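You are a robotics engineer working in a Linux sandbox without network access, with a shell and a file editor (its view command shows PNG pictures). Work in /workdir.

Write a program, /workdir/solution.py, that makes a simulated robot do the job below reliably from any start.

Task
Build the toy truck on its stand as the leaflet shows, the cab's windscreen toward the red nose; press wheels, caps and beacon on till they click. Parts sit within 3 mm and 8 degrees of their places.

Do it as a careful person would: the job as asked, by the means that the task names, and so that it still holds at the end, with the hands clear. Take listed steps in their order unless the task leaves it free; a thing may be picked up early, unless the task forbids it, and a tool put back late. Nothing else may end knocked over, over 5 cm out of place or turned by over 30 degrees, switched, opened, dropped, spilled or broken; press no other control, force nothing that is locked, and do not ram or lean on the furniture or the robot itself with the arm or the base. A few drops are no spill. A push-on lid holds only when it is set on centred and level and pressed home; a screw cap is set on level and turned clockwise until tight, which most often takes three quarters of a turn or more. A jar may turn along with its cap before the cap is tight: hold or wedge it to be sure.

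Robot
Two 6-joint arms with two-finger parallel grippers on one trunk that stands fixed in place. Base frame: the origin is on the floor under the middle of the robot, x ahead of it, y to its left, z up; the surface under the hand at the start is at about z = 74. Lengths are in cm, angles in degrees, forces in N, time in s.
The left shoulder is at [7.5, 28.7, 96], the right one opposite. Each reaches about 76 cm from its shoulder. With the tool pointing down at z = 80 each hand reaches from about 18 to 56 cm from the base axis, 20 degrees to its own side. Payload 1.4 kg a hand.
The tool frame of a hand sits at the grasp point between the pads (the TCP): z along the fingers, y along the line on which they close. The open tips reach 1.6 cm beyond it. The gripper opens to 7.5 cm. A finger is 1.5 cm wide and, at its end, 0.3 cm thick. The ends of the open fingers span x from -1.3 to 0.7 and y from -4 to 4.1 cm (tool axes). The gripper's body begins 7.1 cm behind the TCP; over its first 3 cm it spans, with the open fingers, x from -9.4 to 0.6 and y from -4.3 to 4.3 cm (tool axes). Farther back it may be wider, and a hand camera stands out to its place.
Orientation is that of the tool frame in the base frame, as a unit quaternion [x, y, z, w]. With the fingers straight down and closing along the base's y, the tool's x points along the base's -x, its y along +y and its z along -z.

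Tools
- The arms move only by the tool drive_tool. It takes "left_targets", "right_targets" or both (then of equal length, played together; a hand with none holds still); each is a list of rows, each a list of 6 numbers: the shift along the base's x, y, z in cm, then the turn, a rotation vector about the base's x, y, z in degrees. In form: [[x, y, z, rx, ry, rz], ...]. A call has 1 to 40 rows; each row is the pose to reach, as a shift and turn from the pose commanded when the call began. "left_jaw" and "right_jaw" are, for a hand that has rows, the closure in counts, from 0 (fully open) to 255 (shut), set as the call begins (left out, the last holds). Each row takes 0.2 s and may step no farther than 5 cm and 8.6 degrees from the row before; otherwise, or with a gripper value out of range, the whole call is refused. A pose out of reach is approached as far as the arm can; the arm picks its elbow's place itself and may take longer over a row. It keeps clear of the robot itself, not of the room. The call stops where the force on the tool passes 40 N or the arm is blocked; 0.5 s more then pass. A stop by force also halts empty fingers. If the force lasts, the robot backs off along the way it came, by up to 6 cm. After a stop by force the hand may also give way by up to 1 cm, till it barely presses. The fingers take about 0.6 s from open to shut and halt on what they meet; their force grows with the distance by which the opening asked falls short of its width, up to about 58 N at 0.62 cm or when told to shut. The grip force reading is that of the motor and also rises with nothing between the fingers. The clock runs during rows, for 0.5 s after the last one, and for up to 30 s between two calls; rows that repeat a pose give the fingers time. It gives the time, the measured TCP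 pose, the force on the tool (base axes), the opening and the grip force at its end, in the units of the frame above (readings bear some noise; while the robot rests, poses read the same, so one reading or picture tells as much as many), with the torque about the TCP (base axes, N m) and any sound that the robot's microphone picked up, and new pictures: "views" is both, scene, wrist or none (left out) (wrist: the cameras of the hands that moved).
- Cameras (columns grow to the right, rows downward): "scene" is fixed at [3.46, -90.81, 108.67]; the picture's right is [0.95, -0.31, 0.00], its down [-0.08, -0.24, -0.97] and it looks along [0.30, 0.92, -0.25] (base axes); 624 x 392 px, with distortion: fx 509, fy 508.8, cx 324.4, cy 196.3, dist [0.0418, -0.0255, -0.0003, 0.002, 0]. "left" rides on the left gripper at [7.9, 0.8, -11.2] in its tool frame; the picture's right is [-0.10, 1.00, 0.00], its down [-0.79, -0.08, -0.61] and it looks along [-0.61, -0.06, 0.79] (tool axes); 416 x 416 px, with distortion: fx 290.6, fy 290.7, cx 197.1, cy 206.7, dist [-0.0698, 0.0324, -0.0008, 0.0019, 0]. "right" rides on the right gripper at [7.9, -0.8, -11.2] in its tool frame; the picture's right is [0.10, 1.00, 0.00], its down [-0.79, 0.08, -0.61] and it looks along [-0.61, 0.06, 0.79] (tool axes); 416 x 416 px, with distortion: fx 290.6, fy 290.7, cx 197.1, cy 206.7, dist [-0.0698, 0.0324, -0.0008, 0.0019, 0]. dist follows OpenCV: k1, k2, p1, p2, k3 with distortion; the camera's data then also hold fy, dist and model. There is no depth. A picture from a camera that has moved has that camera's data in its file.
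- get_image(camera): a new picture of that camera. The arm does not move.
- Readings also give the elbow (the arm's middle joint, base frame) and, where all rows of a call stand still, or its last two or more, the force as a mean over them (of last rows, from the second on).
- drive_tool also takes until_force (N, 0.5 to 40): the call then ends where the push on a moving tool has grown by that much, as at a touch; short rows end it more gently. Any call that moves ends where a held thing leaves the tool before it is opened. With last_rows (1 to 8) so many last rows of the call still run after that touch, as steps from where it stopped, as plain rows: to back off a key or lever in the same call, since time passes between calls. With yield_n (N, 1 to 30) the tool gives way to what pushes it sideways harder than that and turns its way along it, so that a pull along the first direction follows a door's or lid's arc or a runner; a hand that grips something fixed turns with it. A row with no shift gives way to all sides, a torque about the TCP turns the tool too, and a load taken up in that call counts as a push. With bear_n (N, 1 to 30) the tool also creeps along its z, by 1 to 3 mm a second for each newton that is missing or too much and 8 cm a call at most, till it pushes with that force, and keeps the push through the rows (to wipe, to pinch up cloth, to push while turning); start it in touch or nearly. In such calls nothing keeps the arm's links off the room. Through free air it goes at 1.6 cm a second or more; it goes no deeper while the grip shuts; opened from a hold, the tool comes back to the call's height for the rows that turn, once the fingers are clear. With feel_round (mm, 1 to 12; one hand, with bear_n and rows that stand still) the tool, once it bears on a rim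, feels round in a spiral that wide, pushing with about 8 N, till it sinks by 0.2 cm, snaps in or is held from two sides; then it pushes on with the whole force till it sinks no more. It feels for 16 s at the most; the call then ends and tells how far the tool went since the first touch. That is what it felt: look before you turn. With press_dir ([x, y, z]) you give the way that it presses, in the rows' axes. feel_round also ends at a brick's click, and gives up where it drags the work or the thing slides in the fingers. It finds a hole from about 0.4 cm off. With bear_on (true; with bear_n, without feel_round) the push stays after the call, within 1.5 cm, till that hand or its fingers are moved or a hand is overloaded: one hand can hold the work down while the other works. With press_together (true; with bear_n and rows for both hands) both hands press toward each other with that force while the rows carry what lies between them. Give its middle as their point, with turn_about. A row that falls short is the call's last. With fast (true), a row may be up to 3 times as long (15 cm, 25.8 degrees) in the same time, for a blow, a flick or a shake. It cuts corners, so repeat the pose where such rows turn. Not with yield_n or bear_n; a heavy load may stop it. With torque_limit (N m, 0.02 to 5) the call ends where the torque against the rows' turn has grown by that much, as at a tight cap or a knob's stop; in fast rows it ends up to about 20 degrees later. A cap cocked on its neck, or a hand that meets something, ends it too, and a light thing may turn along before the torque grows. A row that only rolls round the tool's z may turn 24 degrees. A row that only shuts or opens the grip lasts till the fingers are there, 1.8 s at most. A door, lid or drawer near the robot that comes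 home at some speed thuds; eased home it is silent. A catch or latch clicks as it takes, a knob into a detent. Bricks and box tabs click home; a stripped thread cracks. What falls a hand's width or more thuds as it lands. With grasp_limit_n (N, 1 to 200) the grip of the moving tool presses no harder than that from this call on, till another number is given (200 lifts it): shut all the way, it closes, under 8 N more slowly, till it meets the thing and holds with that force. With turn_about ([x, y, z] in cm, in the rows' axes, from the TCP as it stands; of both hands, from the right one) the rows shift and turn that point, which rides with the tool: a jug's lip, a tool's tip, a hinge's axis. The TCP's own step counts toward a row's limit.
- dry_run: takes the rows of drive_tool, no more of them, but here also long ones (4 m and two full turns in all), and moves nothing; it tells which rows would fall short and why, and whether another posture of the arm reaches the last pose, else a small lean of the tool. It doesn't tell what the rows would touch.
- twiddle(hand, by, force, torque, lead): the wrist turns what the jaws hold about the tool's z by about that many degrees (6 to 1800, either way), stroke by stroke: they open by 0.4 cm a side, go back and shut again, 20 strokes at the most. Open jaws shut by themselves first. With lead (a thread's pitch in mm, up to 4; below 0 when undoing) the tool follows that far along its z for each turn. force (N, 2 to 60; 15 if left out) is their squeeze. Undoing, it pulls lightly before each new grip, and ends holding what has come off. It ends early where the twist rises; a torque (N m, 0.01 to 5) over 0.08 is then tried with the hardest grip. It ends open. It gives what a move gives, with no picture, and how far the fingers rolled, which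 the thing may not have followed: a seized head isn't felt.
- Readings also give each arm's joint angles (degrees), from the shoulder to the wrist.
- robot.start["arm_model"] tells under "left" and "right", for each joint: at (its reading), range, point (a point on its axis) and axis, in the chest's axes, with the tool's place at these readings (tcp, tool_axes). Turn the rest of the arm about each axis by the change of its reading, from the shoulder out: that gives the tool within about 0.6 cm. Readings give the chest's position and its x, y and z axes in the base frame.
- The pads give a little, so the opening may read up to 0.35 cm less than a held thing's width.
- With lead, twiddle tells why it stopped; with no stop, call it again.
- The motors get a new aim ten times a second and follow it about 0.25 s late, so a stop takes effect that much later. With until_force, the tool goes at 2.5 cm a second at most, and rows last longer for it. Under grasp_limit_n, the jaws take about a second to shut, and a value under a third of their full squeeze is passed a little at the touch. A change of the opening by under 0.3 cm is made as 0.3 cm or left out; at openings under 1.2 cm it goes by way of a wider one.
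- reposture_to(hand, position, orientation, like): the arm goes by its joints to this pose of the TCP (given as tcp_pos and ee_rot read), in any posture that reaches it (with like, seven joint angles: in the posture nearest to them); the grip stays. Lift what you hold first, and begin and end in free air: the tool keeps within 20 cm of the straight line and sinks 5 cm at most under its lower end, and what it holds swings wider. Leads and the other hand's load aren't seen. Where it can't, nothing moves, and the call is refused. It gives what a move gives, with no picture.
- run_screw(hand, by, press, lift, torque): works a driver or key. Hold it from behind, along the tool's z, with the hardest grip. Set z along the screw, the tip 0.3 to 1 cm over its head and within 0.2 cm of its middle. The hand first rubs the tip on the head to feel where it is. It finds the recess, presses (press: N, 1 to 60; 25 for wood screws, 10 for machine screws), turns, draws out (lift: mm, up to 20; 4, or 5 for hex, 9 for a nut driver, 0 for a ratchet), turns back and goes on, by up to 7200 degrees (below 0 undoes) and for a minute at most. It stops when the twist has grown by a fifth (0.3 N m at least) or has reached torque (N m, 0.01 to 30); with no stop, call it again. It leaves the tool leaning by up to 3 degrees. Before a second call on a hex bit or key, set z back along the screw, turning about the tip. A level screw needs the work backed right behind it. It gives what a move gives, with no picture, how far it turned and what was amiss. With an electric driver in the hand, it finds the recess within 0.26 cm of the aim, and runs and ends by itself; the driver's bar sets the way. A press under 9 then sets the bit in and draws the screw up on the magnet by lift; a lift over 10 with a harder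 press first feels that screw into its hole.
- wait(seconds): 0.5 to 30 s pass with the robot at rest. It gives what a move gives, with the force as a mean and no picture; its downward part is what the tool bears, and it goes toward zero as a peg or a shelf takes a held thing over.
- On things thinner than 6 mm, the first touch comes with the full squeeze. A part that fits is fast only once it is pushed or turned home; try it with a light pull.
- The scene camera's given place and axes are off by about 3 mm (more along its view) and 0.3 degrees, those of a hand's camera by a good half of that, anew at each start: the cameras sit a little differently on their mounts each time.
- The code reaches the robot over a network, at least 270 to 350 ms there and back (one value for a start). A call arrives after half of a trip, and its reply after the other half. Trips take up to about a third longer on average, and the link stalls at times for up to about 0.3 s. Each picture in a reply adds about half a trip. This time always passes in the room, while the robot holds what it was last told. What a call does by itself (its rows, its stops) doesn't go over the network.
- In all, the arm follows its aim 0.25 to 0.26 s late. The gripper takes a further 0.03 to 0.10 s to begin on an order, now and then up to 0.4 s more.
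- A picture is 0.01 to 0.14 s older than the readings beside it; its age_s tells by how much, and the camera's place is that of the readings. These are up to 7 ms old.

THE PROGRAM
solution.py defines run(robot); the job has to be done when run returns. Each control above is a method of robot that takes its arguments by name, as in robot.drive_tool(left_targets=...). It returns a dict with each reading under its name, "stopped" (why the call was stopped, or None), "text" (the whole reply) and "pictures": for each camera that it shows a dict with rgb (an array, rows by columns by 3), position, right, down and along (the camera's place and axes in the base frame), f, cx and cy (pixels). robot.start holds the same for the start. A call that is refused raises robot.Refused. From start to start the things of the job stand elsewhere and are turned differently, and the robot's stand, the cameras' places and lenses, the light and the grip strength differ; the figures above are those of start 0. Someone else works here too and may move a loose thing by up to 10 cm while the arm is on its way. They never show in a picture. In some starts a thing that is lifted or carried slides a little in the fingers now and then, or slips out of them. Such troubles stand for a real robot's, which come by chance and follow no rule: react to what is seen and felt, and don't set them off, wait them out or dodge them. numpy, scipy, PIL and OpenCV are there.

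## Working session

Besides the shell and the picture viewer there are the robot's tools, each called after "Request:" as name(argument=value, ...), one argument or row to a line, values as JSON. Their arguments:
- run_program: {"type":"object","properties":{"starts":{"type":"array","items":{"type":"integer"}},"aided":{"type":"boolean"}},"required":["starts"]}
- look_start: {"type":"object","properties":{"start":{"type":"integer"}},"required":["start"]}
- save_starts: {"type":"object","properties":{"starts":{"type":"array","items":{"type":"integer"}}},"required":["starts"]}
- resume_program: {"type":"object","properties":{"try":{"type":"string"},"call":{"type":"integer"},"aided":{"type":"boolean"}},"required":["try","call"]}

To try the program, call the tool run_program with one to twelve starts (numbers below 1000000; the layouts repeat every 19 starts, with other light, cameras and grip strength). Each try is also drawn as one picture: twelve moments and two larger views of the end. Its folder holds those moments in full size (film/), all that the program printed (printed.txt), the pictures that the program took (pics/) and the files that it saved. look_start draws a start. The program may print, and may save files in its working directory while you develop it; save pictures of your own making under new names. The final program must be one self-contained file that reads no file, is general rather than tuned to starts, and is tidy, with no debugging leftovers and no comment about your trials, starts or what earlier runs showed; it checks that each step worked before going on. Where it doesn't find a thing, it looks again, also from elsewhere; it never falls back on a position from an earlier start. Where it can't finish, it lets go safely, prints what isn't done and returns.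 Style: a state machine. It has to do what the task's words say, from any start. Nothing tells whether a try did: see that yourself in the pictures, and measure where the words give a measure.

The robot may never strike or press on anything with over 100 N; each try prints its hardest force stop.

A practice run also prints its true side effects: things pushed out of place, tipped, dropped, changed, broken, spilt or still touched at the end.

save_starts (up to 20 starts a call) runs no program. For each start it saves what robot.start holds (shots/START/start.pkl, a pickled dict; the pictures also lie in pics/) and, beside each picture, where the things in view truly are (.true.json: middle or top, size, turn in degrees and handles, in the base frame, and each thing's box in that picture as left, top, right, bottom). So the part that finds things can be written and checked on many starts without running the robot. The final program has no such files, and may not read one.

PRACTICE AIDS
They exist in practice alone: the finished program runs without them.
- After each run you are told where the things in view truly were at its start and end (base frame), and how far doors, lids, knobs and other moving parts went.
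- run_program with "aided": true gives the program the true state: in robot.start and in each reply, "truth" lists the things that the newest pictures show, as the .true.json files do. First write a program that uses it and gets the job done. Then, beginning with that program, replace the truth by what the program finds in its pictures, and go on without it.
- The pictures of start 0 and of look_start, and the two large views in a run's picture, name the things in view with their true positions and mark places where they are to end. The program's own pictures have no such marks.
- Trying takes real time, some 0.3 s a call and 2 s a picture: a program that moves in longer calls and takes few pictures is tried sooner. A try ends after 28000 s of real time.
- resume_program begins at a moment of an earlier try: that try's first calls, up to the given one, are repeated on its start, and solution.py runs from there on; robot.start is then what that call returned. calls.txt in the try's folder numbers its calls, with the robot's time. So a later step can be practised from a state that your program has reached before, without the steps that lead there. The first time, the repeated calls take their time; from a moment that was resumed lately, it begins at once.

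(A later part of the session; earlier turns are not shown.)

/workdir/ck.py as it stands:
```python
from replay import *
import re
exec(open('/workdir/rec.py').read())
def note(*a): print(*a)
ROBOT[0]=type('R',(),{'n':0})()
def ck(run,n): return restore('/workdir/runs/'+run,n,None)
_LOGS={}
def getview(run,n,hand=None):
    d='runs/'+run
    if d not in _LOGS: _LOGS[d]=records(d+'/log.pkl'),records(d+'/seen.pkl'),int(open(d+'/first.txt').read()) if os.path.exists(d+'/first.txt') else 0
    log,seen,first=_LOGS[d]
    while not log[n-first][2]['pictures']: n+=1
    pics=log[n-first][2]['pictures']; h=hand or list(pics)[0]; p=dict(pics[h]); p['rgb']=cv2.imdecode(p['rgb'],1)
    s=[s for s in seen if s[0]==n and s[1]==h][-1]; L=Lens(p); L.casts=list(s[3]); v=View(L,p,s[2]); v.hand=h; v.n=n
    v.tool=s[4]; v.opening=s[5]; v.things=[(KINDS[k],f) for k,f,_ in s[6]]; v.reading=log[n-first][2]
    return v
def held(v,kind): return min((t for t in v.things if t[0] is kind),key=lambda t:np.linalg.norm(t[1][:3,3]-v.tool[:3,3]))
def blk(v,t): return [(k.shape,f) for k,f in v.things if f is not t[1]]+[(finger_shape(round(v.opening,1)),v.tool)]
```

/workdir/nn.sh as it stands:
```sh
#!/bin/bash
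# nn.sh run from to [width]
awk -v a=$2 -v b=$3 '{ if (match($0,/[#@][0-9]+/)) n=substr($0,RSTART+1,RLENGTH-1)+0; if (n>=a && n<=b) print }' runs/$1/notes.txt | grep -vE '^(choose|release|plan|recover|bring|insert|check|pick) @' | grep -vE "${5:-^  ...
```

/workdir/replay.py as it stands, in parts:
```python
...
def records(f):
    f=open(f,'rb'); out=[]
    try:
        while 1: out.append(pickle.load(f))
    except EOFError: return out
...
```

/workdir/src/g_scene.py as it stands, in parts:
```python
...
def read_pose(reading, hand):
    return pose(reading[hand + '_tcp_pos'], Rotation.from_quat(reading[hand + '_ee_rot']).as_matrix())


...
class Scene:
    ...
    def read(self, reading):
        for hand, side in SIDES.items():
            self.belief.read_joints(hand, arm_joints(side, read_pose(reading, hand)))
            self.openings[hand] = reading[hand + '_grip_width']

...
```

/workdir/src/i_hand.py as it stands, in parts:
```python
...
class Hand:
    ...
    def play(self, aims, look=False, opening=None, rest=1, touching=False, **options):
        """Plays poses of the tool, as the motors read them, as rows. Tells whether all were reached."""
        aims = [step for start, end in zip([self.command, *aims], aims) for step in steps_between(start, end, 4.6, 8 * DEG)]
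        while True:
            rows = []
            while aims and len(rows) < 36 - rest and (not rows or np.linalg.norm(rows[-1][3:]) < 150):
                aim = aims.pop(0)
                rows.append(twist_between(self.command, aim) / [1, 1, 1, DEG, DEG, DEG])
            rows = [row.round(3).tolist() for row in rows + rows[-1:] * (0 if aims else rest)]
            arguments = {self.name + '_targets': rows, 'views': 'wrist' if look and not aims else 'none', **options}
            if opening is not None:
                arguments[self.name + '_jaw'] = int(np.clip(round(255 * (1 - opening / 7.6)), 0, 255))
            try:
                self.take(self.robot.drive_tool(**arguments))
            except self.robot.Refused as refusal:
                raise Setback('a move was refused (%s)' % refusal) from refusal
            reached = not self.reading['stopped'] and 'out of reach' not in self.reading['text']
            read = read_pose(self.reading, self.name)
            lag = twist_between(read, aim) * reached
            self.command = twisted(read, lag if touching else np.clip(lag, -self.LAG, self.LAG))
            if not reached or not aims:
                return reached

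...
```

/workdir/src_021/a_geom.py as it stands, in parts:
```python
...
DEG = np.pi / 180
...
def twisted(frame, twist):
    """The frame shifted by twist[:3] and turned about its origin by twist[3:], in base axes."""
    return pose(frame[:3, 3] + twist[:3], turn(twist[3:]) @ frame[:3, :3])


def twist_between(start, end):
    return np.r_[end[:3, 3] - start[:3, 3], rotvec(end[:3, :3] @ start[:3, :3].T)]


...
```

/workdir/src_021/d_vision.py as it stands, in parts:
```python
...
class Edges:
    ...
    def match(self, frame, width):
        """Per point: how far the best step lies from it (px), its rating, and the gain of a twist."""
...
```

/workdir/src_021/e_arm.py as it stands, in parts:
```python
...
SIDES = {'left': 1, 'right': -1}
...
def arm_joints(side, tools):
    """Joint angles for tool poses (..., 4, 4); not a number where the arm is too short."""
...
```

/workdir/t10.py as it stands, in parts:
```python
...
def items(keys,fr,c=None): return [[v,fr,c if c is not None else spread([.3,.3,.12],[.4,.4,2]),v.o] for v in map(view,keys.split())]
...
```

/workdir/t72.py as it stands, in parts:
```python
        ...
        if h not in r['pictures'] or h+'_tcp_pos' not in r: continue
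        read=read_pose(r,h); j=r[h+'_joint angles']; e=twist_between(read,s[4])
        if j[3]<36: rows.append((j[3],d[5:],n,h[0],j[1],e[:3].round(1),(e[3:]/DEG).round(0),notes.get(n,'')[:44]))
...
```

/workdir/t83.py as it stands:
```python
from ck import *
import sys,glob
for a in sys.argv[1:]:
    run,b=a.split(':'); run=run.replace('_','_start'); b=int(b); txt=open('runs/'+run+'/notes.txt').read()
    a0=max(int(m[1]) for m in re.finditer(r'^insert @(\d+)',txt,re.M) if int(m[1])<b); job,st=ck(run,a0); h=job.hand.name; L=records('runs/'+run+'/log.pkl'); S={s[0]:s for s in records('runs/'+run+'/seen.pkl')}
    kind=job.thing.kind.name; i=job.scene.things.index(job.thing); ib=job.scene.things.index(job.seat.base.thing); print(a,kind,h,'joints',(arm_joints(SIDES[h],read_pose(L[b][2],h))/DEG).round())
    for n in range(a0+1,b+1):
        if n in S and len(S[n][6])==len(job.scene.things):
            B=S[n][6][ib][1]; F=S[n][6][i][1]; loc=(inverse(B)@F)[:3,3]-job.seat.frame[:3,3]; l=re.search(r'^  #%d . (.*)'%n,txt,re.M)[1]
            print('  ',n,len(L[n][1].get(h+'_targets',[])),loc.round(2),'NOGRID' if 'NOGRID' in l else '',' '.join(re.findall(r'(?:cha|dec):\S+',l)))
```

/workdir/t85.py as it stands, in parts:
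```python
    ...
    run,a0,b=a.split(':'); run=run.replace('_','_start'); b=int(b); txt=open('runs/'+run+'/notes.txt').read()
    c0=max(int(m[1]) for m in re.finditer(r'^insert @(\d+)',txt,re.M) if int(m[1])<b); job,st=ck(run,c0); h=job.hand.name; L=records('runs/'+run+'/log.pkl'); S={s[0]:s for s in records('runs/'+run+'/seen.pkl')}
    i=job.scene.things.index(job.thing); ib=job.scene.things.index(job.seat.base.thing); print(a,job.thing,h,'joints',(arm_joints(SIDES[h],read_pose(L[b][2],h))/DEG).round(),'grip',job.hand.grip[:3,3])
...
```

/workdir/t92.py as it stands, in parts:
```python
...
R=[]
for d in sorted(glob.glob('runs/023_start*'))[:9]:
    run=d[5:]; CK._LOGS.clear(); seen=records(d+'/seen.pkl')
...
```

```bash
cd /workdir && sed -n 280,330p src/g_scene.py; for r in 24 66 30 54 44; do echo == $r; grep SETBACK runs/023_start$r/notes.txt | cut -c1-130; done
```

```text
            silhouette(view, shape, frame, mask, 0, rim=5)
        mask = cv2.morphologyEx(mask, cv2.MORPH_CLOSE, np.ones((3, 3), np.uint8))
        mask = cv2.morphologyEx(mask, cv2.MORPH_OPEN, np.ones((3, 3), np.uint8))
        _, _, stats, middles = cv2.connectedComponentsWithStats(mask)
        return [(middle, area) for middle, area in zip(middles[1:], stats[1:, cv2.CC_STAT_AREA]) if area > 15]

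    def find_chassis(self, view):
        """Finds the chassis on its stand in a picture from above."""
        others = self.blockers(view.hand)
        blobs = sorted(self.blobs(view, 'red', others), key=lambda blob: -blob[1])[:12]
        wood = cv2.blur(view.share('wood'), (5, 5))
        grid = np.array([[x, y, 0] for x in np.linspace(-9, 7, 12) for y in np.linspace(-3.5, 3.5, 6)])
        ring = np.array([[x, y, -2] for x in np.linspace(-9, 9, 12) for y in (-6.5, 6.5)])
        rated = []
        for pixel, _ in blobs:
            nose = view.on_level(pixel, CHASSIS_LEVEL)
            for yaw in np.arange(0, 360, 6) * DEG:
                for across in (-3.3, 0, 3.3):
                    frame = flat_pose(*nose, yaw) @ pose((-8.5, across, 0))
                    inside, around = (view.project(apply(frame, points))[None] for points in (grid, ring))
                    rated.append((sample(wood, inside).mean() * sample(view.share('mat'), around).mean(), frame))
        fits = []
        for _, guess in sorted(rated, key=lambda item: -item[0])[:4]:
            fits.append(self.search(view, CHASSIS.shape, guess, spread([1, 1, 2], 4), others))
        best = max(fits, key=lambda fit: fit.support, default=None)
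        if best is None or best.quality < 0.33 or best.expected < 90:
            return False
        level = flat_pose(*best.frame[:2, 3], MAT_LEVEL, yaw_of(best.frame))
        self.mat = self.add(MAT, level, spread([10, 10, 0.001], [0.001, 0.001, 20]))
        self.stand = self.add(STAND, ON_STAND, spread(0.02, 0.05), self.mat)
        self.chassis = self.lead = self.add(CHASSIS, ON_STAND, spread([0.05, 0.05, 0.015], [0.1, 0.05, 0.5]), self.mat)
        for thing in self.things:
            thing.fitted = thing.sure = True
        doubt = self.belief.doubt(self.chassis, (view.hand, 'camera'))
        self.accept(view, self.chassis, Fit(CHASSIS.shape, level @ ON_STAND, doubt, [view], others, (1.5, 0.9), best.frame))
        self.anchor(view)
        return True

    def find_deck(self, view):
        """Looks for the deck on its rests."""
        rests, others = self.frame(self.mat) @ ON_RESTS, self.blockers(view.hand)
        own = spread([0.5, 0.5, 0.05], [1, 1, 3])
        doubt = own + self.belief.doubt(self.mat, (view.hand, 'camera'))
        guesses = [rests @ flat_pose(0, 0, 0, yaw) for yaw in (0, np.pi)]
        fit, guess = max(((self.search(view, DECK.shape, guess, doubt, others), guess) for guess in guesses),
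                         key=lambda item: item[0].support)
        if fit.quality > 0.45 and fit.support > 60 and fit.surprise < 25:
            fit.guess, fit.own = guess, own
            self.adopt(view, self.add(DECK, guess, own), fit)

    def find_leaflet(self, view):
== 24
  SETBACK @145 study: the motor is not to be seen clearly
  SETBACK @361 insert: the spacer does not line up with its place
  SETBACK @436 study: the cap is not to be seen clearly
  SETBACK @454 insert: the cap does not line up with its place
  SETBACK @474 insert: the cap does not line up with its place
  SETBACK @494 insert: the cap does not line up with its place
  SETBACK @513 insert: the cap does not line up with its place
  SETBACK @524 study: the cap is not to be seen clearly
  SETBACK @710 insert: the beacon does not line up with its place
  SETBACK @725 insert: the beacon does not line up with its place
== 66
  SETBACK @235 squeeze: no room to press the part home
  SETBACK @237 squeeze: no room to press the part home
  SETBACK @239 squeeze: no room to press the part home
  SETBACK @241 squeeze: no room to press the part home
  SETBACK @243 squeeze: no room to press the part home
  SETBACK @245 squeeze: no room to press the part home
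  SETBACK @473 study: the cap is not to be seen clearly
  SETBACK @558 insert: the battery does not line up with its place
== 30
  SETBACK @231 insert: the motor may have left its place
  SETBACK @238 check: the motor does not sit in its place
  SETBACK @317 put_down: the wheel slipped out of the fingers
  SETBACK @483 insert: the cap does not line up with its place
  SETBACK @495 pick: the fingers missed the cap
  SETBACK @552 insert: the cap does not line up with its place
  SETBACK @570 insert: the cap does not line up with its place
  SETBACK @633 put_down: the battery slipped out of the fingers
== 54
  SETBACK @441 insert: the cap does not go in
== 44
  SETBACK @313 study: the spacer is not to be seen clearly
  SETBACK @496 insert: the cap does not go in
```

```bash
cd /workdir && ./nn.sh 023_start33 424 450 200 XXXX; cat rec.py | head -120
```

```text
 #424 r bat:33,89/4/0! cap:72,92/51/0
 move cap right w 1.3 cost 0.9 z [0.02 0. -1.] [0. -0. -1.] from [49. -40.3 75.8] to [46.2 0.3 80.7] seat
 #425 r cap:74,94/52/1 bat:46,87/7/1 cap:54,93/18/1
 #426 r cap:70,94/49/1 bat:50,87/6/1 cap:46,89/18/1
 I jaws #428 1.18 56.6 
 #429 r cap:46,97/13/0 bat:36,72/4/0! cap:45,88/17/1
 #430 r cap:47,89/17/0 bat:52,88/12/1 cap:53,89/20/1
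 #431 r dec:57,88/70/1 sta:53,79/43/0 cha:47,65/30/2 mot:43,78/8/0 mot:38,75/14/1 mot:39,73/12/2 whe:65,79/34/2 whe:64,88/31/0 whe:51,95/10/0 spa:54,100/5/0! spa:72,100/9/0 cap:17,92/5/0! cab:75,98/12
 #432 r dec:56,82/64/1 sta:49,79/37/0 cha:59,75/35/1 mot:44,81/7/0 mot:43,74/12/1 whe:65,80/34/1 whe:58,83/13/0 whe:55,97/9/0 spa:57,100/6/0 spa:87,100/12/0 cap:25,81/7/0
 relocate #432 cap dec:56,82/64/1 sta:49,79/37/0 cha:59,75/35/1 mot:44,81/7/0 mot:43,74/12/1 whe:65,80/34/1 whe:58,83/13/0 whe:55,97/9/0 spa:57,100/6/0 spa:87,100/12/0 cap:54,79/16/12
 #433 r dec:72,95/39/1 sta:70,95/40/0 cha:51,83/32/1 mot:61,75/30/0 whe:60,75/31/1 whe:53,88/5/0! cap:25,69/9/0
 #434 r dec:77,94/31/2 sta:76,96/42/1 cha:53,84/32/0 mot:65,86/30/1 whe:61,78/30/1 whe:52,86/5/0! cap:29,71/11/0
 #435 r dec:77,90/46/1 sta:69,93/40/0 cha:50,83/30/1 mot:62,80/32/0 whe:58,76/28/1 whe:52,84/5/0! cap:31,75/12/0
 I mouth cap #435 off [-0.03 -0.02 1.16] ang 0.4 F [-1. 3. -0.] w 1.18 
 #436 r dec:81,93/41/1 sta:69,93/38/1 cha:50,86/29/0 mot:62,69/31/0 whe:62,77/29/1 whe:48,86/4/0! cap:31,76/12/0
 I adv #436 off [-0.12 0.01 0.4] ang 0.1 F [0. -1. 2.] w 1.18 
 #437 r dec:81,94/47/1 sta:70,95/38/1 cha:49,86/29/1 mot:60,72/30/0 whe:59,74/28/0 whe:49,85/5/0! cap:19,55/7/0!
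 I adv #437 off [-0.01 -0.01 0.14] ang 0.1 F [-0. -1. 1.] w 1.18 
 I push #438 None [-0. -0. -18.] [0.03 -0.11 -0.27] 
 I push #439 None [-0. -0. -28.] [0.09 -0.1 -0.03] 
 I in #439 off [0.1 0.1 0.06] ang 0.2 F [-0. -1. -0.] w 1.18 
 #441 r dec:67,90/22/0 sta:71,92/39/1 cha:60,86/26/0 mot:55,70/27/1 whe:68,85/32/1 whe:48,80/5/0! cap:30,39/21/10!
 I verdict #441 cap True 0.99910617
 I sits cap #441 off [0. 0. 0.2] ang 0.0 F [-1. -1. -2.] w 1.86 
press @441 cap right
 #443 r dec:63,72/69/4 sta:89,100/15/0 cha:65,88/12/0 mot:42,84/9/1 mot:41,75/5/0! mot:61,67/27/0 whe:61,95/21/0 whe:63,74/12/2 cap:38,60/26/11
 #444 r dec:60,71/68/1 sta:85,100/13/0 cha:66,89/13/0 mot:31,80/6/1 mot:89,98/24/0 whe:62,98/20/0 whe:66,81/16/1 spa:10,89/0/0! cap:40,58/28/0
 I push #447 None [-0. -0. -18.] [-0.13 0.04 -0.31] 
 I push #448 None [-0. -0. -28.] [-0.07 0.04 -0.23] 
 #449 r dec:63,74/68/1 sta:85,100/14/0 cha:73,90/14/0 mot:32,69/7/1 mot:59,99/5/1! mot:77,88/22/1 whe:56,83/19/1 whe:65,75/9/0 spa:11,94/0/0! cap:9,12/6/0!
 SETBACK @449 press: the cap did not click
 #450 r dec:60,80/66/5 sta:42,80/7/0 cha:47,69/10/0 mot:86,97/24/0 mot:34,57/6/1! whe:64,90/31/1 whe:59,97/19/0 cap:10,27/6/1!
 I verdict #450 cap False 0.73053193
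import pickle, time, traceback, os, sys, types, re
np.set_printoptions(precision=2,suppress=True,linewidth=220)
cv2.setNumThreads(1)
START=int(re.findall(r'start(\d+)',os.getcwd())[0]) if 'start' in os.getcwd() else -1
class Limit(BaseException): pass
class Rec:
    def __init__(s,robot):
        s.robot=robot; s.start=robot.start; s.Refused=robot.Refused; s.log=[]; s.t0=time.time(); s.inside=0; s.n=0; s.keep('start',{},robot.start)
    def keep(s,n,kw,r):
        r=dict(r); r['pictures']={k:dict(p,rgb=cv2.imencode('.png',p['rgb'],[cv2.IMWRITE_PNG_COMPRESSION,1])[1]) for k,p in r.get('pictures',{}).items() if k!='scene'}
        s.last=r
        with open('log.pkl','ab') as f: pickle.dump((n,kw,r),f)
    def __getattr__(s,name):
        if name.startswith('__'): raise AttributeError(name)
        def call(**kw):
            if s.n>=s.limit or os.path.exists('/workdir/STOP'): raise Limit('dev limit')
            t=time.time(); r=getattr(s.robot,name)(**kw); s.inside+=time.time()-t; s.n+=1; s.keep(name,kw,r)
            note('  #%d %s stop=%s'%(s.n,name,r.get('stopped'))) if r.get('stopped') else None
            return r
        return call
KINDS={k.name:k for k in [CHASSIS,STAND,MAT,LEAFLET]+LOOSE_KINDS}
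class Pk(pickle.Pickler):
    def persistent_id(s,o):
        if isinstance(o,Kind): return ('kind',o.name)
        if isinstance(o,Shape):
            for k in KINDS.values():
                if k.shape is o: return ('shape',k.name)
        if isinstance(o,Rec): return ('robot',0)
        if isinstance(o,(View,Patch,Edges)): return ('none',0)
        if isinstance(o,type) and globals().get(o.__name__) is o and o.__module__==Job.__module__: return ('class',o.__name__)
        if isinstance(o,dict) and 'pictures' in o: return ('dict',{k:v for k,v in o.items() if k!='pictures'})
class Up(pickle.Unpickler):
    def persistent_load(s,p):
        return {'kind':lambda:KINDS[p[1]],'shape':lambda:KINDS[p[1]].shape,'robot':lambda:s.robot,'none':lambda:None,'class':lambda:globals()[p[1]],'dict':lambda:p[1]}[p[0]]()
def note(*a):
    with open('notes.txt','a') as f: print(*a,file=f)
def checkpoint(job,robot,state):
    os.makedirs('ck',exist_ok=True)
    for l in job.scene.lenses.values(): l.__dict__.setdefault('x',0)
    maps={h:(l.__dict__.pop('maps'),l.__dict__.pop('inside')) for h,l in job.scene.lenses.items()}
    with open('ck/%d.pkl'%robot.n,'wb') as f: Pk(f).dump((job,state))
    for h,l in job.scene.lenses.items(): l.maps,l.inside=maps[h]
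    if not os.path.exists('ck/maps.pkl'): pickle.dump(maps,open('ck/maps.pkl','wb'))
Thing.doubted=False
def restore(folder,n,robot):
    u=Up(open('%s/ck/%d.pkl'%(folder,n),'rb')); u.robot=robot; job,state=u.load(); maps=pickle.load(open(folder+'/ck/maps.pkl','rb'))
    for h,l in job.scene.lenses.items(): l.maps,l.inside=maps[h]
    if robot: robot.n=n; open('first.txt','w').write(str(n))
    return job,state
def brief(v): return ' '.join('%s:%.0f,%.0f/%d/%.0f%s'%(str(k)[:3],100*x.quality,100*x.match,x.support,x.surprise,'' if x.taken else '!') for k,x in v.fits.items() if x.expected>8 and k.kind not in (MAT,LEAFLET))
ROBOT=[None]
_observe=Scene.observe
def _obs(self,hand,picture,*a):
    v=_observe(self,hand,picture,*a); n=ROBOT[0].n; note("  #%d %s %s%s"%(n,hand[0],"" if v.anchored else "NOGRID ",brief(v)))
    with open('seen.pkl','ab') as f: pickle.dump((n,hand,v.camera,self.lenses[hand].casts[-15:],self.frame(hand),self.openings[hand],[(t.kind.name,self.frame(t),t in v.fits and v.fits[t].taken) for t in self.things]),f)
    return v
Scene.observe=_obs
def extra(r): return ' | '.join(l for l in r['text'].split('\n') if not re.match(r'(left|right|chest|clock|head|stops so|taken)',l) or 'out of reach' in l)[:200]
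NAMES={'drive motor':'motor','bottle cap wheel':'wheel','spacer':'spacer','post cap':'cap','truck cab':'cab','battery pack':'battery','truck deck':'deck','beacon':'beacon'}
def true_err(job,t):
    tr=ROBOT[0].last.get('truth') or []; tr=tr.get('things',[]) if isinstance(tr,dict) else tr
    c=apply(job.scene.frame(t),t.shape.middle); d=[np.array(x['centre'])-c for x in tr if NAMES.get(x['name'])==t.kind.name]
    return min(d,key=np.linalg.norm) if d else None
def offs(job):
    if not job.thing or not job.seat or job.spin is None or job.thing not in job.scene.things: return ''
    seat=job.seat; F=job.scene.frame(job.thing); S=seat.pose()@job.spin; B=job.scene.frame(seat.base.thing)[:3,:3]
    tw=twist_between(S,F); r=job.hand.reading; h=job.hand.name
    ang=angle_between(F[:3,2],S[:3,2])/DEG if job.thing.kind.spun else B.T@tw[3:]/DEG
    return '#%d off %s ang %s F %s w %.2f %s'%(ROBOT[0].n,B.T@tw[:3],np.round(ang,1),(B.T@np.array(r[h+'_ft_force'])).round(0),r[h+'_grip_width'],extra(r))
STATES='survey choose search study plan pick put_down bring insert release check squeeze press recover inspect finish'.split()
def wrap(name):
    f=getattr(Job,name)
    def g(self):
        if name not in ('choose','plan','release'): checkpoint(self,ROBOT[0],name)
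        note('%s @%d %s %s'%(name,ROBOT[0].n,self.thing,self.hand))
        if name=='release': note('  I in',offs(self))
        try: r=f(self)
        except Setback as e: note('  SETBACK @%d %s: %s'%(ROBOT[0].n,name,e)); raise
        except Exception as e: note('  SETBACK CRASH @%d %s: %s'%(ROBOT[0].n,name,traceback.format_exc())); print('CRASH',traceback.format_exc()[-300:]); raise
        if name=='plan' and self.move and r==self.pick:
            m=self.move; note('  move',self.thing,m.hand,'w',m.width,'cost %.1f'%m.cost,'z',(m.source@m.grasp)[:3,2],(m.target@m.grasp)[:3,2],'from',m.source[:3,3].round(1),'to',m.target[:3,3].round(1),'seat' if m.seat else 'rest')
        if name=='survey' and getattr(ROBOT[0],'survey_only',0): report(self); return None
        if name=='check': note('  I sits',self.thing,offs(self))
        return r
    g.__name__=name; setattr(Job,name,g)
def after(cls,name,fn):
    f=getattr(cls,name)
    def g(self,*a,**k):
        r=f(self,*a,**k)
        try: fn(self,r,*a)
        except Exception as e: note('  LOGERR',name,e)
        return r
    setattr(cls,name,g)
JOB=[None]
def report(job):
    checkpoint(job,ROBOT[0],'choose')
    print('count',' '.join('%s%d'%(k.name[:3],len(job.scene.of_kind(k))) for k in LOOSE_KINDS if len(job.scene.of_kind(k))!=k.count),'leaflet',bool(job.scene.leaflet))
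after(Job,'line_up',lambda s,r,o:note('  I mouth',s.thing,offs(s)))
after(Hand,'advance',lambda s,r,*a:note('  I   adv',offs(JOB[0])) if s.load and JOB[0].seat and JOB[0].spin is not None else None)
after(Hand,'push',lambda s,r,*a:note('  I push #%d'%ROBOT[0].n,r,a[2],s.tool[:3,3]-a[0][:3,3],extra(s.reading)))
after(Hand,'shut',lambda s,r,*a:note('  I jaws #%d'%ROBOT[0].n,s.opening,s.reading[s.name+'_finger_force'],extra(s.reading)))
after(Job,'verdict',lambda s,r,seat:note('  I verdict #%d'%ROBOT[0].n,seat.kind,r,s.scene.filling(s.hand.view,seat.thing,seat.pose())))
after(Scene,'relocate',lambda s,r,v,t,*d:r and note('  relocate #%d'%ROBOT[0].n,t,brief(v)))
def start_job(robot,resume=None,limit=1500,prepare=None,survey_only=0):
    r=Rec(robot); r.survey_only=survey_only; ROBOT[0]=r; r.limit=limit
    for s in STATES: wrap(s)
    try:
        if resume: job,state=restore('/workdir/runs/'+resume[0],resume[1],r); state=resume[2] if len(resume)>2 else state
        else: job,state=Job(r),'find_chassis'
        JOB[0]=job
        if prepare: prepare(job)
        job.run(getattr(job,state))
    except (Exception,Limit): print(traceback.format_exc()[-400:]); note(traceback.format_exc())
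    print('calls',r.n,'real %.0f cpu %.0f'%(time.time()-r.t0,time.process_time()))
```

```bash
cd /workdir && export OMP_NUM_THREADS=1 OPENBLAS_NUM_THREADS=1; python3 t83.py 023_24:361 023_24:454 023_24:710 023_66:558 023_30:483 023_30:552; grep -E "^  move" runs/023_start24/notes.txt | tail -22 | cut -c1-140
```

```text
023_24:361 spacer right joints [  35.   64.   46.   66.  110. -109.]
   356 5 [-0.13  0.21  3.77]  cha:48,81/44/1
   357 5 [-0.09  0.42  4.37]  cha:55,85/44/1
   358 5 [-0.03  0.28  4.04]  cha:55,86/42/1
   359 5 [-0.25  0.41  4.33]  cha:47,81/47/1
   360 5 [-0.29  0.44  4.39]  cha:46,82/50/1
   361 5 [-0.21  0.26  4.14]  cha:50,81/44/1
023_24:454 cap right joints [  33.   59.   50.   72.   96. -108.]
   447 5 [-0.11  0.27  1.16]  dec:54,88/83/1 cha:39,71/54/1
   448 5 [-0.    0.    0.92]  dec:53,87/79/1 cha:36,67/51/0
   449 4 [-0.14  0.22  0.84]  dec:54,87/79/2 cha:38,68/53/1
   451 5 [0.15 0.18 1.05]  dec:55,88/78/1 cha:36,66/50/1
   452 5 [0.04 0.33 1.48]  dec:55,89/85/0 cha:39,71/56/0
   453 5 [-0.25  0.45  1.61]  dec:55,89/88/1 cha:37,66/54/0
   454 5 [-0.27  0.38  1.62]  dec:53,88/88/0 cha:38,69/56/1
023_24:710 beacon right joints [  38.   66.   31.   80.  105. -110.]
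   708 5 [-0.21  0.17  1.31]  dec:52,93/84/5 cha:44,69/42/2
   709 5 [-0.33  0.52  2.27]  dec:53,93/85/2 cha:44,68/44/1
   710 5 [-0.25  0.62  2.23]  dec:52,93/80/2 cha:41,70/46/1
023_66:558 battery left joints [11. 72. 29. 74. 72. 99.]
   550 5 [-0.03  0.07  0.78]  dec:53,90/60/1 cha:31,69/28/0
   551 5 [ 0.04 -0.11  0.88]  dec:56,88/61/0 cha:34,71/30/0
   552 6 [-0.05 -0.03  0.62]  dec:56,87/61/1 cha:33,71/32/0
   553 5 [-0.12  0.23  0.91]  dec:57,87/62/2 cha:31,69/31/0
   554 5 [0.09 0.02 0.84]  dec:49,79/55/12 cha:32,63/30/0
   555 5 [0.02 0.18 0.78]  dec:50,80/56/10 cha:31,66/30/0
   556 5 [0.09 0.57 1.44]  dec:48,81/55/6 cha:32,69/31/0
   557 5 [0.07 0.57 1.8 ]  dec:48,81/54/5 cha:32,67/32/0
   558 5 [-0.06  0.18  1.1 ]  dec:53,81/59/4 cha:32,67/29/0
023_30:483 cap right joints [ 25.  65.  40.  73.  83. 114.]
   479 6 [-0.19  0.22  1.23]  dec:48,92/64/1 cha:35,77/24/1
   480 5 [-0.09  0.06  0.94]  dec:47,91/61/1 cha:39,78/24/1
   481 5 [-0.2   0.31  1.77]  dec:50,92/69/2 cha:34,77/26/0
   482 5 [-0.27  0.44  1.64]  dec:51,91/71/1 cha:33,76/26/0
   483 5 [-0.32  0.71  2.04]  dec:51,91/72/1 cha:33,77/29/0
023_30:552 cap right joints [  38.   68.   36.   71.  106. -114.]
   550 5 [-0.18  0.21  1.57]  dec:46,81/47/1 cha:54,81/38/1
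   551 5 [-0.26  0.37  1.43]  dec:43,75/43/2 cha:51,85/36/0
   552 5 [-0.18  0.26  1.65]  dec:47,80/48/1 cha:53,82/37/1
  move spacer right w 1.3 cost 0.8 z [-0.31  0.15 -0.94] [ 0.27 -0.21 -0.94] from [ 34.5 -29.4  76.2] to [55.5 -7.  81. ] seat
  move spacer right w 1.3 cost 1.3 z [ 0.04 -0.42 -0.91] [-0.02  0.42 -0.91] from [ 39.2 -32.6  76.2] to [55.6 -7.  80.9] seat
  move spacer right w 1.3 cost 2.5 z [ 0.   -0.01 -1.  ] [ 0.  0. -1.] from [ 34.5 -29.3  76.2] to [ 39.4 -13.9  76.3] rest
  move spacer left w 1.3 cost 0.9 z [-0.07 -0.15 -0.99] [ 0.11  0.12 -0.99] from [ 39.3 -13.9  76.2] to [54.9  9.8 80.9] seat
  move deck left w 5.6 cost 3.3 z [-0.01 -0.26 -0.97] [ 0.01 -0.26 -0.97] from [39.3  1.2 76.5] to [53.3  1.3 80. ] seat
  move cap right w 1.3 cost 1.6 z [-0.08 -0.01 -1.  ] [ 0.07 -0.05 -1.  ] from [ 35.2 -23.5  75.8] to [51.7 -7.2 80.7] seat
  move cap right w 1.3 cost 1.8 z [-0.01  0.24 -0.97] [ 0.18 -0.18 -0.97] from [ 35.7 -19.9  75.8] to [51.7 -7.2 80.8] seat
  move cap right w 1.3 cost 1.4 z [-0.04  0.07 -1.  ] [ 0.06 -0.06 -1.  ] from [ 35.2 -23.4  75.8] to [51.7 -7.2 80.7] seat
  move cap right w 1.3 cost 2.6 z [ 0.01 -0.01 -1.  ] [-0.01 -0.   -1.  ] from [ 49.6 -33.7  74.7] to [51.7 -7.2 80.7] seat
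  move cap right w 1.3 cost 10.2 z [ 0.24  0.51 -0.82] [ 0.28  0.77 -0.57] from [ 49.9 -36.   74.7] to [ 39.3 -12.4  75.8] rest
  move cap left w 1.3 cost 4.3 z [-0.28 -0.71 -0.64] [ 0.5   0.39 -0.77] from [ 39.6 -12.5  75.7] to [51.1  9.6 80.7] seat
  move cap right w 1.3 cost 1.7 z [ 0.11 -0.24 -0.96] [ 0.17 -0.19 -0.97] from [ 57.8 -32.4  75.8] to [51.6 -7.2 80.8] seat
  move cap right w 1.3 cost 2.6 z [-0.32  0.24 -0.92] [-0.01  0.42 -0.91] from [ 35.7 -19.7  75.7] to [55.4 -7.  80.7] seat
  move cap right w 1.3 cost 4.2 z [ 0.01 -0.   -1.  ] [ 0.  0. -1.] from [ 35.2 -23.2  75.8] to [ 37.8 -13.9  75.9] rest
  move cap left w 1.3 cost 2.3 z [-0.1  -0.23 -0.97] [ 0.15  0.21 -0.97] from [ 37.8 -13.9  75.8] to [54.9  9.8 80.7] seat
  move battery right w 2.6 cost 3.6 z [ 0.4   0.3  -0.86] [ 0.38  0.32 -0.87] from [ 45.2 -19.4  75.9] to [39.3 16.1 76. ] rest
  move battery left w 2.6 cost 1.2 z [ 0.25  0.22 -0.94] [ 0.02 -0.34 -0.94] from [39.3 16.1 75.9] to [53.1  4.9 80.6] seat
  move cab right w 4.6 cost 2.5 z [ 0.18  0.02 -0.98] [ 0.03 -0.17 -0.98] from [ 52.  -18.8  76.9] to [ 52.8 -27.4  77. ] rest
  move cab right w 4.6 cost 0.9 z [ 0.06 -0.35 -0.94] [-0.01  0.34 -0.94] from [ 52.8 -27.   76.9] to [53.4 -3.3 81.6] seat
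  move beacon right w 1.6 cost 1.8 z [-0.14 -0.2  -0.97] [ 0.22 -0.13 -0.97] from [ 44.1 -24.4  75.9] to [53.4 -3.3 84.3] seat
  move beacon right w 1.6 cost 3.0 z [ 0.05 -0.49 -0.87] [ 0.38 -0.34 -0.86] from [ 44.1 -24.2  75.9] to [53.4 -3.3 84.3] seat
  move beacon right w 1.6 cost 2.9 z [ 0.15 -0.55 -0.82] [-0.08  0.54 -0.84] from [ 44.3 -24.2  75.8] to [53.4 -3.3 84.2] seat
```

```bash
cd /workdir && export OMP_NUM_THREADS=1 OPENBLAS_NUM_THREADS=1; python3 show.py 023_start33 4 1 - +429 +430 +431 +432 +433 +435 +437 +441; cat show.py | head -40
```

```text
# usage: show.py run cols scale crop n1 n2 ... [run2 n..]   (n = call number; suffix l/r picks the hand; prefix + draws the estimate)
from replay import *
a=sys.argv; cols=int(a[2]); scale=float(a[3]); crop=None if a[4]=='-' else [int(x) for x in a[4].split(',')]
KINDS={k.name:k for k in [CHASSIS,STAND,MAT,LEAFLET]+LOOSE_KINDS}
ims=[]
for x in [a[1]]+a[5:]:
    if 'start' in x:
        d='runs/'+x; log=records(d+'/log.pkl'); seen=records(d+'/seen.pkl') if os.path.exists(d+'/seen.pkl') else []
        first=int(open(d+'/first.txt').read()) if os.path.exists(d+'/first.txt') else 0; continue
    over=x[0]=='+'; x=x.lstrip('+'); h={'l':'left','r':'right'}.get(x[-1]); n=int(x.rstrip('lr'))
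    while not log[n-first][2]['pictures']: n+=1
    pics=log[n-first][2]['pictures']; h=h or list(pics)[0]; p=dict(pics[h]); p['rgb']=cv2.imdecode(p['rgb'],1)
    s=[s for s in seen if s[0]==n and s[1]==h]; L=Lens(p)
    if s: L.casts=list(s[-1][3])
    v=View(L,p,s[-1][2] if s else np.eye(4))
    items=[(KINDS[k].shape,f) for k,f,_ in s[-1][6] if k not in('mat','leaflet')] if over and s else []
    ims.append(draw(v,items,scale,crop,others=[(finger_shape(round(s[-1][5],1)),s[-1][4])] if items else (),text='%s #%d %s'%(d[-7:],n,h)))
sheet(ims,'v/a.png',cols,1)
```

View /workdir/v/a.png

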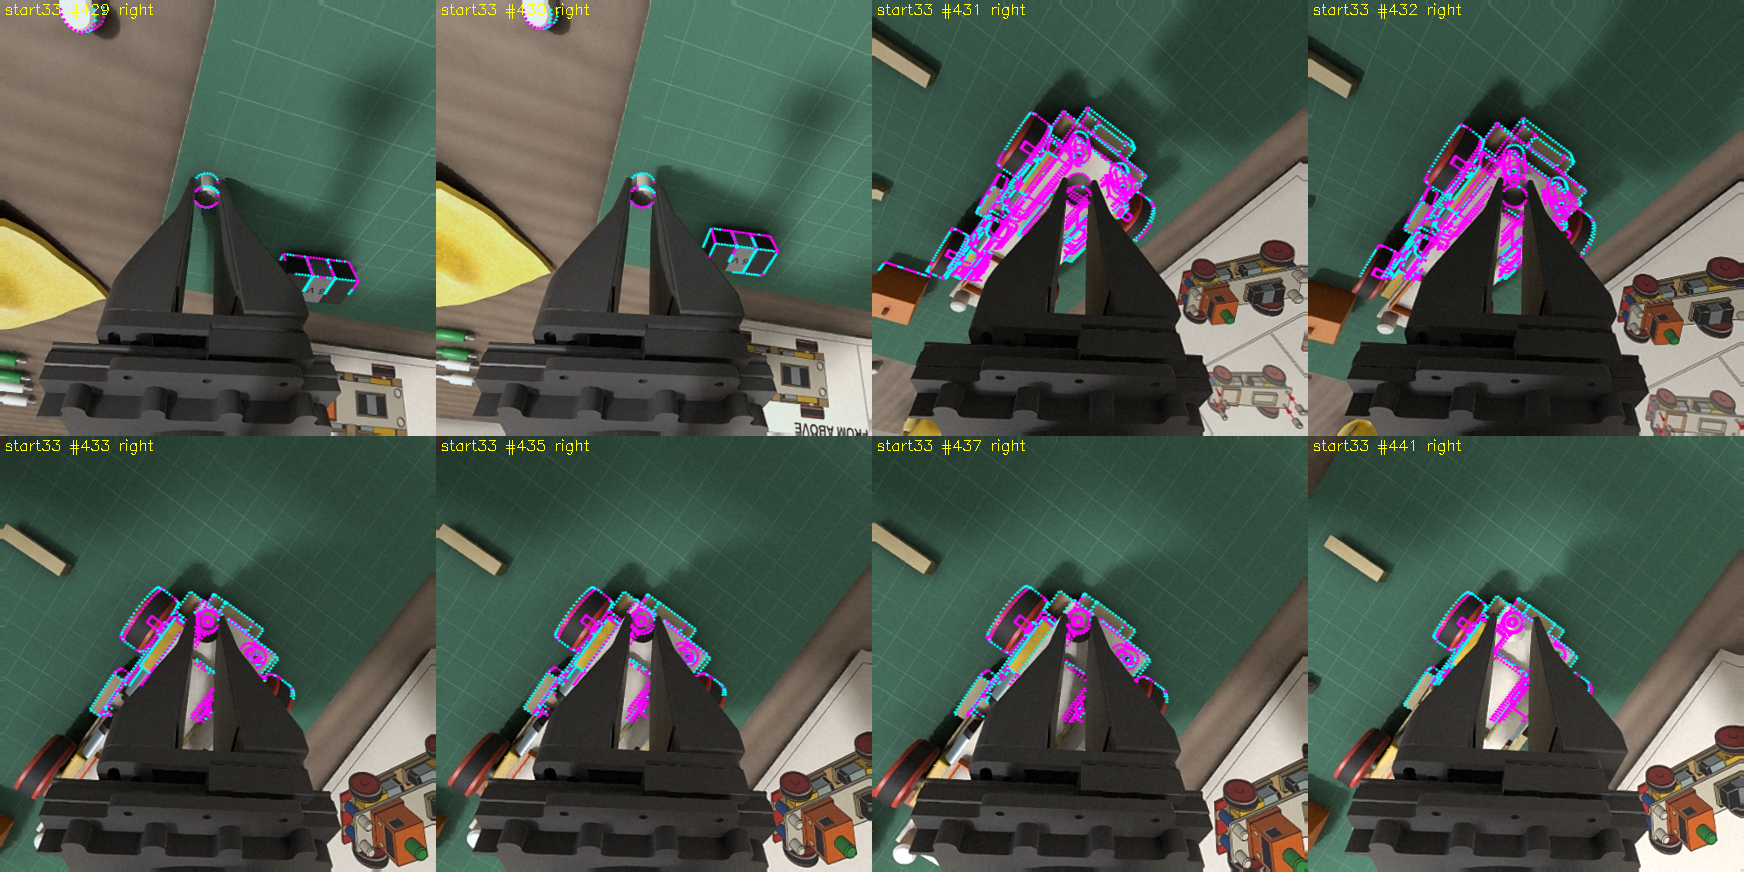

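```bash
cd /workdir && export OMP_NUM_THREADS=1 OPENBLAS_NUM_THREADS=1; cat > t93.py <<'E'
from ck import *
import sys
run,a,b=sys.argv[1],int(sys.argv[2]),int(sys.argv[3]); L=records('runs/'+run.replace('_','_start')+'/log.pkl')
for n in range(a,b+1):
    name,kw,r=L[n]
    h=[k for k in SIDES if k+'_targets' in kw]
    if not h: continue
    h=h[0]; print(n,'t %.2f'%(r['clock']-L[n-1][2]['clock']),'pos',r[h+'_tcp_pos'],'F',r[h+'_ft_force'],'q',r[h+'_joint angles'],r['stopped'])
    if len(sys.argv)>4:
        for row in kw[h+'_targets']: print('      ',row)
        print('    ',' | '.join(l for l in r['text'].split('\n') if not re.match(r'(left|right|chest|clock|head|stops so|taken)',l) or 'reach' in l)[:300])
E
python3 t93.py 023_24 707 710 1; python3 t93.py 023_30 479 483
```

```text
707 t 5.80 pos [53.37, -3.85, 88.36] F [1.2, 0.5, 0.1] q [37.4, 61.4, 0.0, 37.6, 76.6, 103.9, -109.7] None
       [0.105, 0.032, 2.348, 0.034, -0.127, -0.155]
       [0.105, 0.032, 2.348, 0.034, -0.127, -0.155]
       [0.95, 0.827, 2.657, 1.008, -0.298, 5.95]
       [1.784, 1.688, 2.984, 1.881, -0.445, 12.069]
       [2.602, 2.617, 3.33, 2.651, -0.568, 18.198]
       [3.397, 3.613, 3.696, 3.318, -0.666, 24.336]
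       [4.174, 4.683, 3.994, 3.882, -0.737, 30.481]
       [4.918, 5.822, 4.313, 4.342, -0.78, 36.63]
       [5.622, 7.028, 4.653, 4.696, -0.797, 42.781]
       [6.279, 8.3, 5.013, 4.944, -0.785, 48.931]
       [6.886, 9.638, 5.308, 5.083, -0.744, 55.079]
       [7.435, 11.037, 5.623, 5.112, -0.673, 61.222]
       [7.922, 12.494, 5.959, 5.026, -0.569, 67.357]
       [8.34, 14.005, 6.314, 4.825, -0.433, 73.482]
       [8.676, 15.56, 6.613, 4.503, -0.263, 79.595]
       [8.937, 17.161, 6.931, 4.057, -0.056, 85.691]
       [9.038, 17.976, 7.096, 3.787, 0.061, 88.733]
       [9.118, 18.801, 7.266, 3.483, 0.189, 91.77]
       [9.177, 19.634, 7.44, 3.147, 0.326, 94.801]
       [9.214, 20.475, 7.617, 2.776, 0.473, 97.826]
       [9.214, 20.475, 7.617, 2.776, 0.473, 97.826]
       [9.214, 20.475, 7.617, 2.776, 0.473, 97.826]
     
708 t 2.60 pos [53.4, -3.57, 86.67] F [-3.1, -2.6, 0.0] q [37.7, 67.0, 0.0, 30.4, 80.4, 104.3, -109.2] None
       [0.158, -0.065, -1.236, -1.234, 1.4, -0.675]
       [0.119, 0.006, -1.513, -1.236, 1.392, -0.672]
       [0.09, 0.058, -1.721, -1.237, 1.386, -0.67]
       [0.061, 0.111, -1.929, -1.239, 1.381, -0.669]
       [0.061, 0.111, -1.929, -1.239, 1.381, -0.669]
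     
709 t 2.80 pos [53.82, -3.33, 87.53] F [-1.1, -1.5, -0.4] q [37.7, 67.3, 0.0, 28.0, 81.1, 104.4, -109.6] None
       [0.557, 0.181, 1.543, 0.377, -1.185, 0.721]
       [0.509, 0.239, 1.262, 0.378, -1.188, 0.721]
       [0.472, 0.28, 1.05, 0.376, -1.184, 0.719]
       [0.434, 0.321, 0.838, 0.373, -1.178, 0.717]
       [0.434, 0.321, 0.838, 0.373, -1.178, 0.717]
     
710 t 2.50 pos [53.86, -3.35, 87.48] F [-2.4, -1.8, 0.3] q [37.8, 66.0, 0.0, 30.9, 79.3, 104.9, -109.9] None
       [0.165, -0.109, 0.748, -0.387, -0.11, 0.237]
       [0.112, -0.056, 0.465, -0.389, -0.101, 0.235]
       [0.072, -0.016, 0.252, -0.391, -0.094, 0.232]
       [0.033, 0.025, 0.039, -0.393, -0.086, 0.229]
       [0.033, 0.025, 0.039, -0.393, -0.086, 0.229]
     
479 t 2.80 pos [51.76, -2.09, 82.69] F [-0.6, 0.2, 1.0] q [25.1, 65.0, 0.0, 41.1, 73.0, 83.4, 114.1] None
480 t 2.60 pos [51.61, -2.21, 82.47] F [4.7, 2.0, -0.3] q [24.9, 64.2, 0.0, 43.3, 71.7, 83.0, 113.9] None
481 t 2.50 pos [51.85, -2.09, 83.23] F [-3.4, -2.5, 0.0] q [24.9, 64.6, 0.0, 40.9, 73.3, 83.0, 113.9] None
482 t 2.50 pos [51.95, -1.97, 83.14] F [2.3, 0.9, 0.5] q [25.0, 64.2, 0.0, 41.8, 72.2, 83.1, 113.9] None
483 t 2.50 pos [52.22, -1.96, 83.48] F [0.8, -0.3, 0.8] q [25.0, 64.5, 0.0, 40.4, 72.9, 83.4, 113.9] None
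```

```bash
cd /workdir && export OMP_NUM_THREADS=1 OPENBLAS_NUM_THREADS=1; cat > t94.py <<'E'
from ck import *
import sys,glob
def commands(run,a0,b):
    job,st=ck(run,a0); h=job.hand.name; L=LOG(run); c=job.hand.command; out={}
    for n in range(a0+1,b+1):
        name,kw,r=L[n]
        if h+'_targets' not in kw: continue
        c=twisted(c,np.array(kw[h+'_targets'][-1])*[1,1,1,DEG,DEG,DEG]); rd=read_pose(r,h)
        if r['stopped']: c=rd
        out[n]=(c,rd)
    return job,h,out
from functools import lru_cache
@lru_cache(2)
def LOG(run): return records('runs/'+run+'/log.pkl')
if sys.argv[1]=='stat':
    rows=[]
    for d in sorted(glob.glob('runs/023_start*')):
        run=d[5:]; txt=open(d+'/notes.txt').read()
        for m in re.finditer(r'^insert @(\d+) (\w+)(.*?)I mouth \w+ #(\d+)',txt,re.M|re.S):
            if 'SETBACK' in m[3]: continue
            job,h,o=commands(run,int(m[1]),int(m[4])); c,rd=o[int(m[4])]; tw=twist_between(rd,c); q=arm_joints(SIDES[h],rd)
            dq=(arm_joints(SIDES[h],c)-q)/DEG
            rows.append([tw[:3]@job.seat.inward,np.linalg.norm(tw[:3]),np.linalg.norm(tw[3:])/DEG,np.abs(dq).max(),q[2]/DEG,int(m[4])-int(m[1])])
    rows=np.array(rows); print(len(rows)); print(np.percentile(rows,[0,2,10,50,90,98,100],axis=0).round(2))
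    for lo,hi in ((0,35),(35,45),(45,55),(55,70),(70,200)):
        s=rows[(rows[:,4]>=lo)&(rows[:,4]<hi)]; print(lo,hi,len(s),s.mean(axis=0).round(2),s.max(axis=0,initial=0).round(2))
else:
  for a in sys.argv[1:]:
    run,b=a.split(':'); run=run.replace('_','_start'); b=int(b); txt=open('runs/'+run+'/notes.txt').read()
    a0=max(int(m[1]) for m in re.finditer(r'^insert @(\d+)',txt,re.M) if int(m[1])<b); job,h,o=commands(run,a0,b); print(a,'lead0',job.hand.lead/DEG)
    for n,(c,rd) in o.items():
        tw=twist_between(rd,c); print('  ',n,'cmd-read',tw[:3].round(2),(tw[3:]/DEG).round(1),'dq',((arm_joints(SIDES[h],c)-arm_joints(SIDES[h],rd))/DEG).round(1),'read',rd[:3,3])
E
python3 t94.py 023_24:710 023_30:483 023_24:361 023_66:558; python3 t94.py stat
```

```text
023_24:710 lead0 [ 0.   -0.24  0.28 -0.28  0.   -0.  ]
   708 cmd-read [-0.01 -0.19 -0.08] [-0.1 -0.5  0.4] dq [-0.1 -2.3  4.8 -2.9  0.3 -0.5] read [53.4  -3.57 86.67]
   709 cmd-read [ 0.   -0.11 -0.1 ] [-0.5 -0.6  0.6] dq [ 0.1 -2.1  4.6 -2.9  0.7 -0.6] read [53.82 -3.33 87.53]
   710 cmd-read [-0.   -0.07 -0.01] [-0.6 -0.2  0.6] dq [ 0.1 -0.7  1.5 -0.8  0.5 -0.6] read [53.86 -3.35 87.48]
023_30:483 lead0 [ 0.   -0.17  0.28 -0.28 -0.    0.01]
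   479 cmd-read [-0.09 -0.14 -0.06] [0.4 0.1 0. ] dq [-0.2 -0.7  1.6 -0.9 -0.4 -0.2] read [51.76 -2.09 82.69]
   480 cmd-read [ 0.03 -0.1   0.24] [ 0.2 -0.3 -0.1] dq [-0.1 -0.8  1.  -0.6 -0.  -0. ] read [51.61 -2.21 82.47]
   481 cmd-read [-0.13 -0.23 -0.26] [ 0.  -0.2  0. ] dq [-0.2 -1.3  3.1 -2.   0.  -0.2] read [51.85 -2.09 83.23]
   482 cmd-read [-0.01 -0.22 -0.01] [ 0.1 -0.5 -0.1] dq [-0.2 -1.4  2.7 -1.8  0.2 -0. ] read [51.95 -1.97 83.14]
   483 cmd-read [-0.22 -0.22 -0.21] [-0.1 -0.2  0. ] dq [-0.1 -1.7  3.7 -2.2  0.1 -0.1] read [52.22 -1.96 83.48]
023_24:361 lead0 [ 0.    0.01  0.28 -0.28  0.   -0.  ]
   356 cmd-read [-0.08 -0.11  0.01] [-0.7 -0.5  0.9] dq [ 0.2 -1.3  3.  -1.9  0.9 -0.8] read [55.83 -7.47 82.88]
   357 cmd-read [-0.06  0.05  0.  ] [-0.7 -0.3  0.7] dq [ 0.3 -0.3  0.9 -0.6  0.7 -0.6] read [55.99 -7.5  83.43]
   358 cmd-read [-0.16  0.05 -0.01] [-0.3 -0.5  0.6] dq [ 0.3 -1.2  2.6 -1.8  0.5 -0.4] read [55.88 -7.55 83.15]
   359 cmd-read [-0.17 -0.01 -0.03] [-0.4 -0.3  0.4] dq [ 0.2 -0.9  2.  -1.2  0.5 -0.2] read [56.   -7.33 83.4 ]
   360 cmd-read [-0.22 -0.06 -0.08] [-0.4 -0.1  0.5] dq [ 0.2 -1.   2.2 -1.2  0.3 -0.4] read [56.03 -7.3  83.44]
   361 cmd-read [-0.05 -0.03  0.08] [-0.2 -0.1  0.3] dq [ 0.  -0.5  0.9 -0.5  0.2 -0.3] read [55.83 -7.36 83.24]
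023_66:558 lead0 [ 0.   -0.    0.28 -0.28  0.    0.01]
   550 cmd-read [-0.1   0.1  -0.03] [0.2 0.2 0.1] dq [-0.  -0.3  0.7 -0.1  0.1  0. ] read [57.74 10.24 82.99]
   551 cmd-read [-0.    0.11 -0.13] [-0.2 -0.2  0.2] dq [-0.2 -0.9  2.2 -1.5 -0.2  0.1] read [57.57 10.17 83.11]
   552 cmd-read [0.03 0.1  0.05] [-0.1 -0.1  0.2] dq [-0.1 -0.7  1.2 -0.7 -0.   0.1] read [57.64 10.14 82.98]
   553 cmd-read [-0.15  0.13 -0.14] [0.1 0.3 0.3] dq [-0.1 -1.7  3.8 -1.8  0.1  0.3] read [57.86 10.09 83.51]
   554 cmd-read [-0.08 -0.01 -0.02] [-0.4 -0.1 -0.1] dq [-0.1 -1.4  3.  -1.8 -0.4 -0.1] read [57.75 10.12 83.34]
   555 cmd-read [-0.09  0.08  0.14] [-0.2 -0.4 -0.1] dq [-0.1 -2.6  4.9 -2.7 -0.2 -0.2] read [57.91 10.19 83.31]
   556 cmd-read [-0.22  0.08 -0.09] [-0.3  0.1 -0.1] dq [-0.1 -2.4  5.2 -2.6 -0.3 -0.3] read [58.22 10.13 83.96]
   557 cmd-read [-0.1   0.05  0.06] [-0.4  0.  -0.1] dq [-0.1 -0.9  1.8 -0.9 -0.4 -0.2] read [58.24 10.11 84.3 ]
   558 cmd-read [ 0.11 -0.07  0.39] [-0.4 -0.4 -0.2] dq [-0.  -0.1 -0.6  0.2 -0.4 -0.3] read [57.88 10.26 83.69]
206
[[ -0.28   0.02   0.12   0.13  27.     1.  ]
 [ -0.22   0.05   0.18   0.2   32.41   1.  ]
 [ -0.15   0.1    0.27   0.29  39.58   2.  ]
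 [  0.06   0.18   0.48   0.55  52.7    3.  ]
 [  0.18   0.33   0.79   1.2   75.76   5.  ]
 [  0.4    0.42   1.02   2.    92.     7.  ]
 [  0.77   0.88   1.34   2.6  109.52   8.  ]]
0 35 8 [-0.03  0.2   0.64  1.55 32.    3.88] [ 0.14  0.34  0.91  2.6  34.82  7.  ]
35 45 38 [ 0.01  0.18  0.53  0.81 40.77  3.47] [ 0.26  0.41  1.02  2.   44.98  8.  ]
45 55 75 [ 0.05  0.22  0.49  0.66 50.4   3.21] [ 0.77  0.88  1.13  2.37 54.94  7.  ]
55 70 56 [ 0.06  0.19  0.49  0.61 61.09  3.25] [ 0.45  0.5   1.25  1.56 69.53  7.  ]
70 200 29 [ 0.06  0.18  0.47  0.49 81.87  2.97] [  0.27   0.35   1.34   1.25 109.52   5.  ]
```

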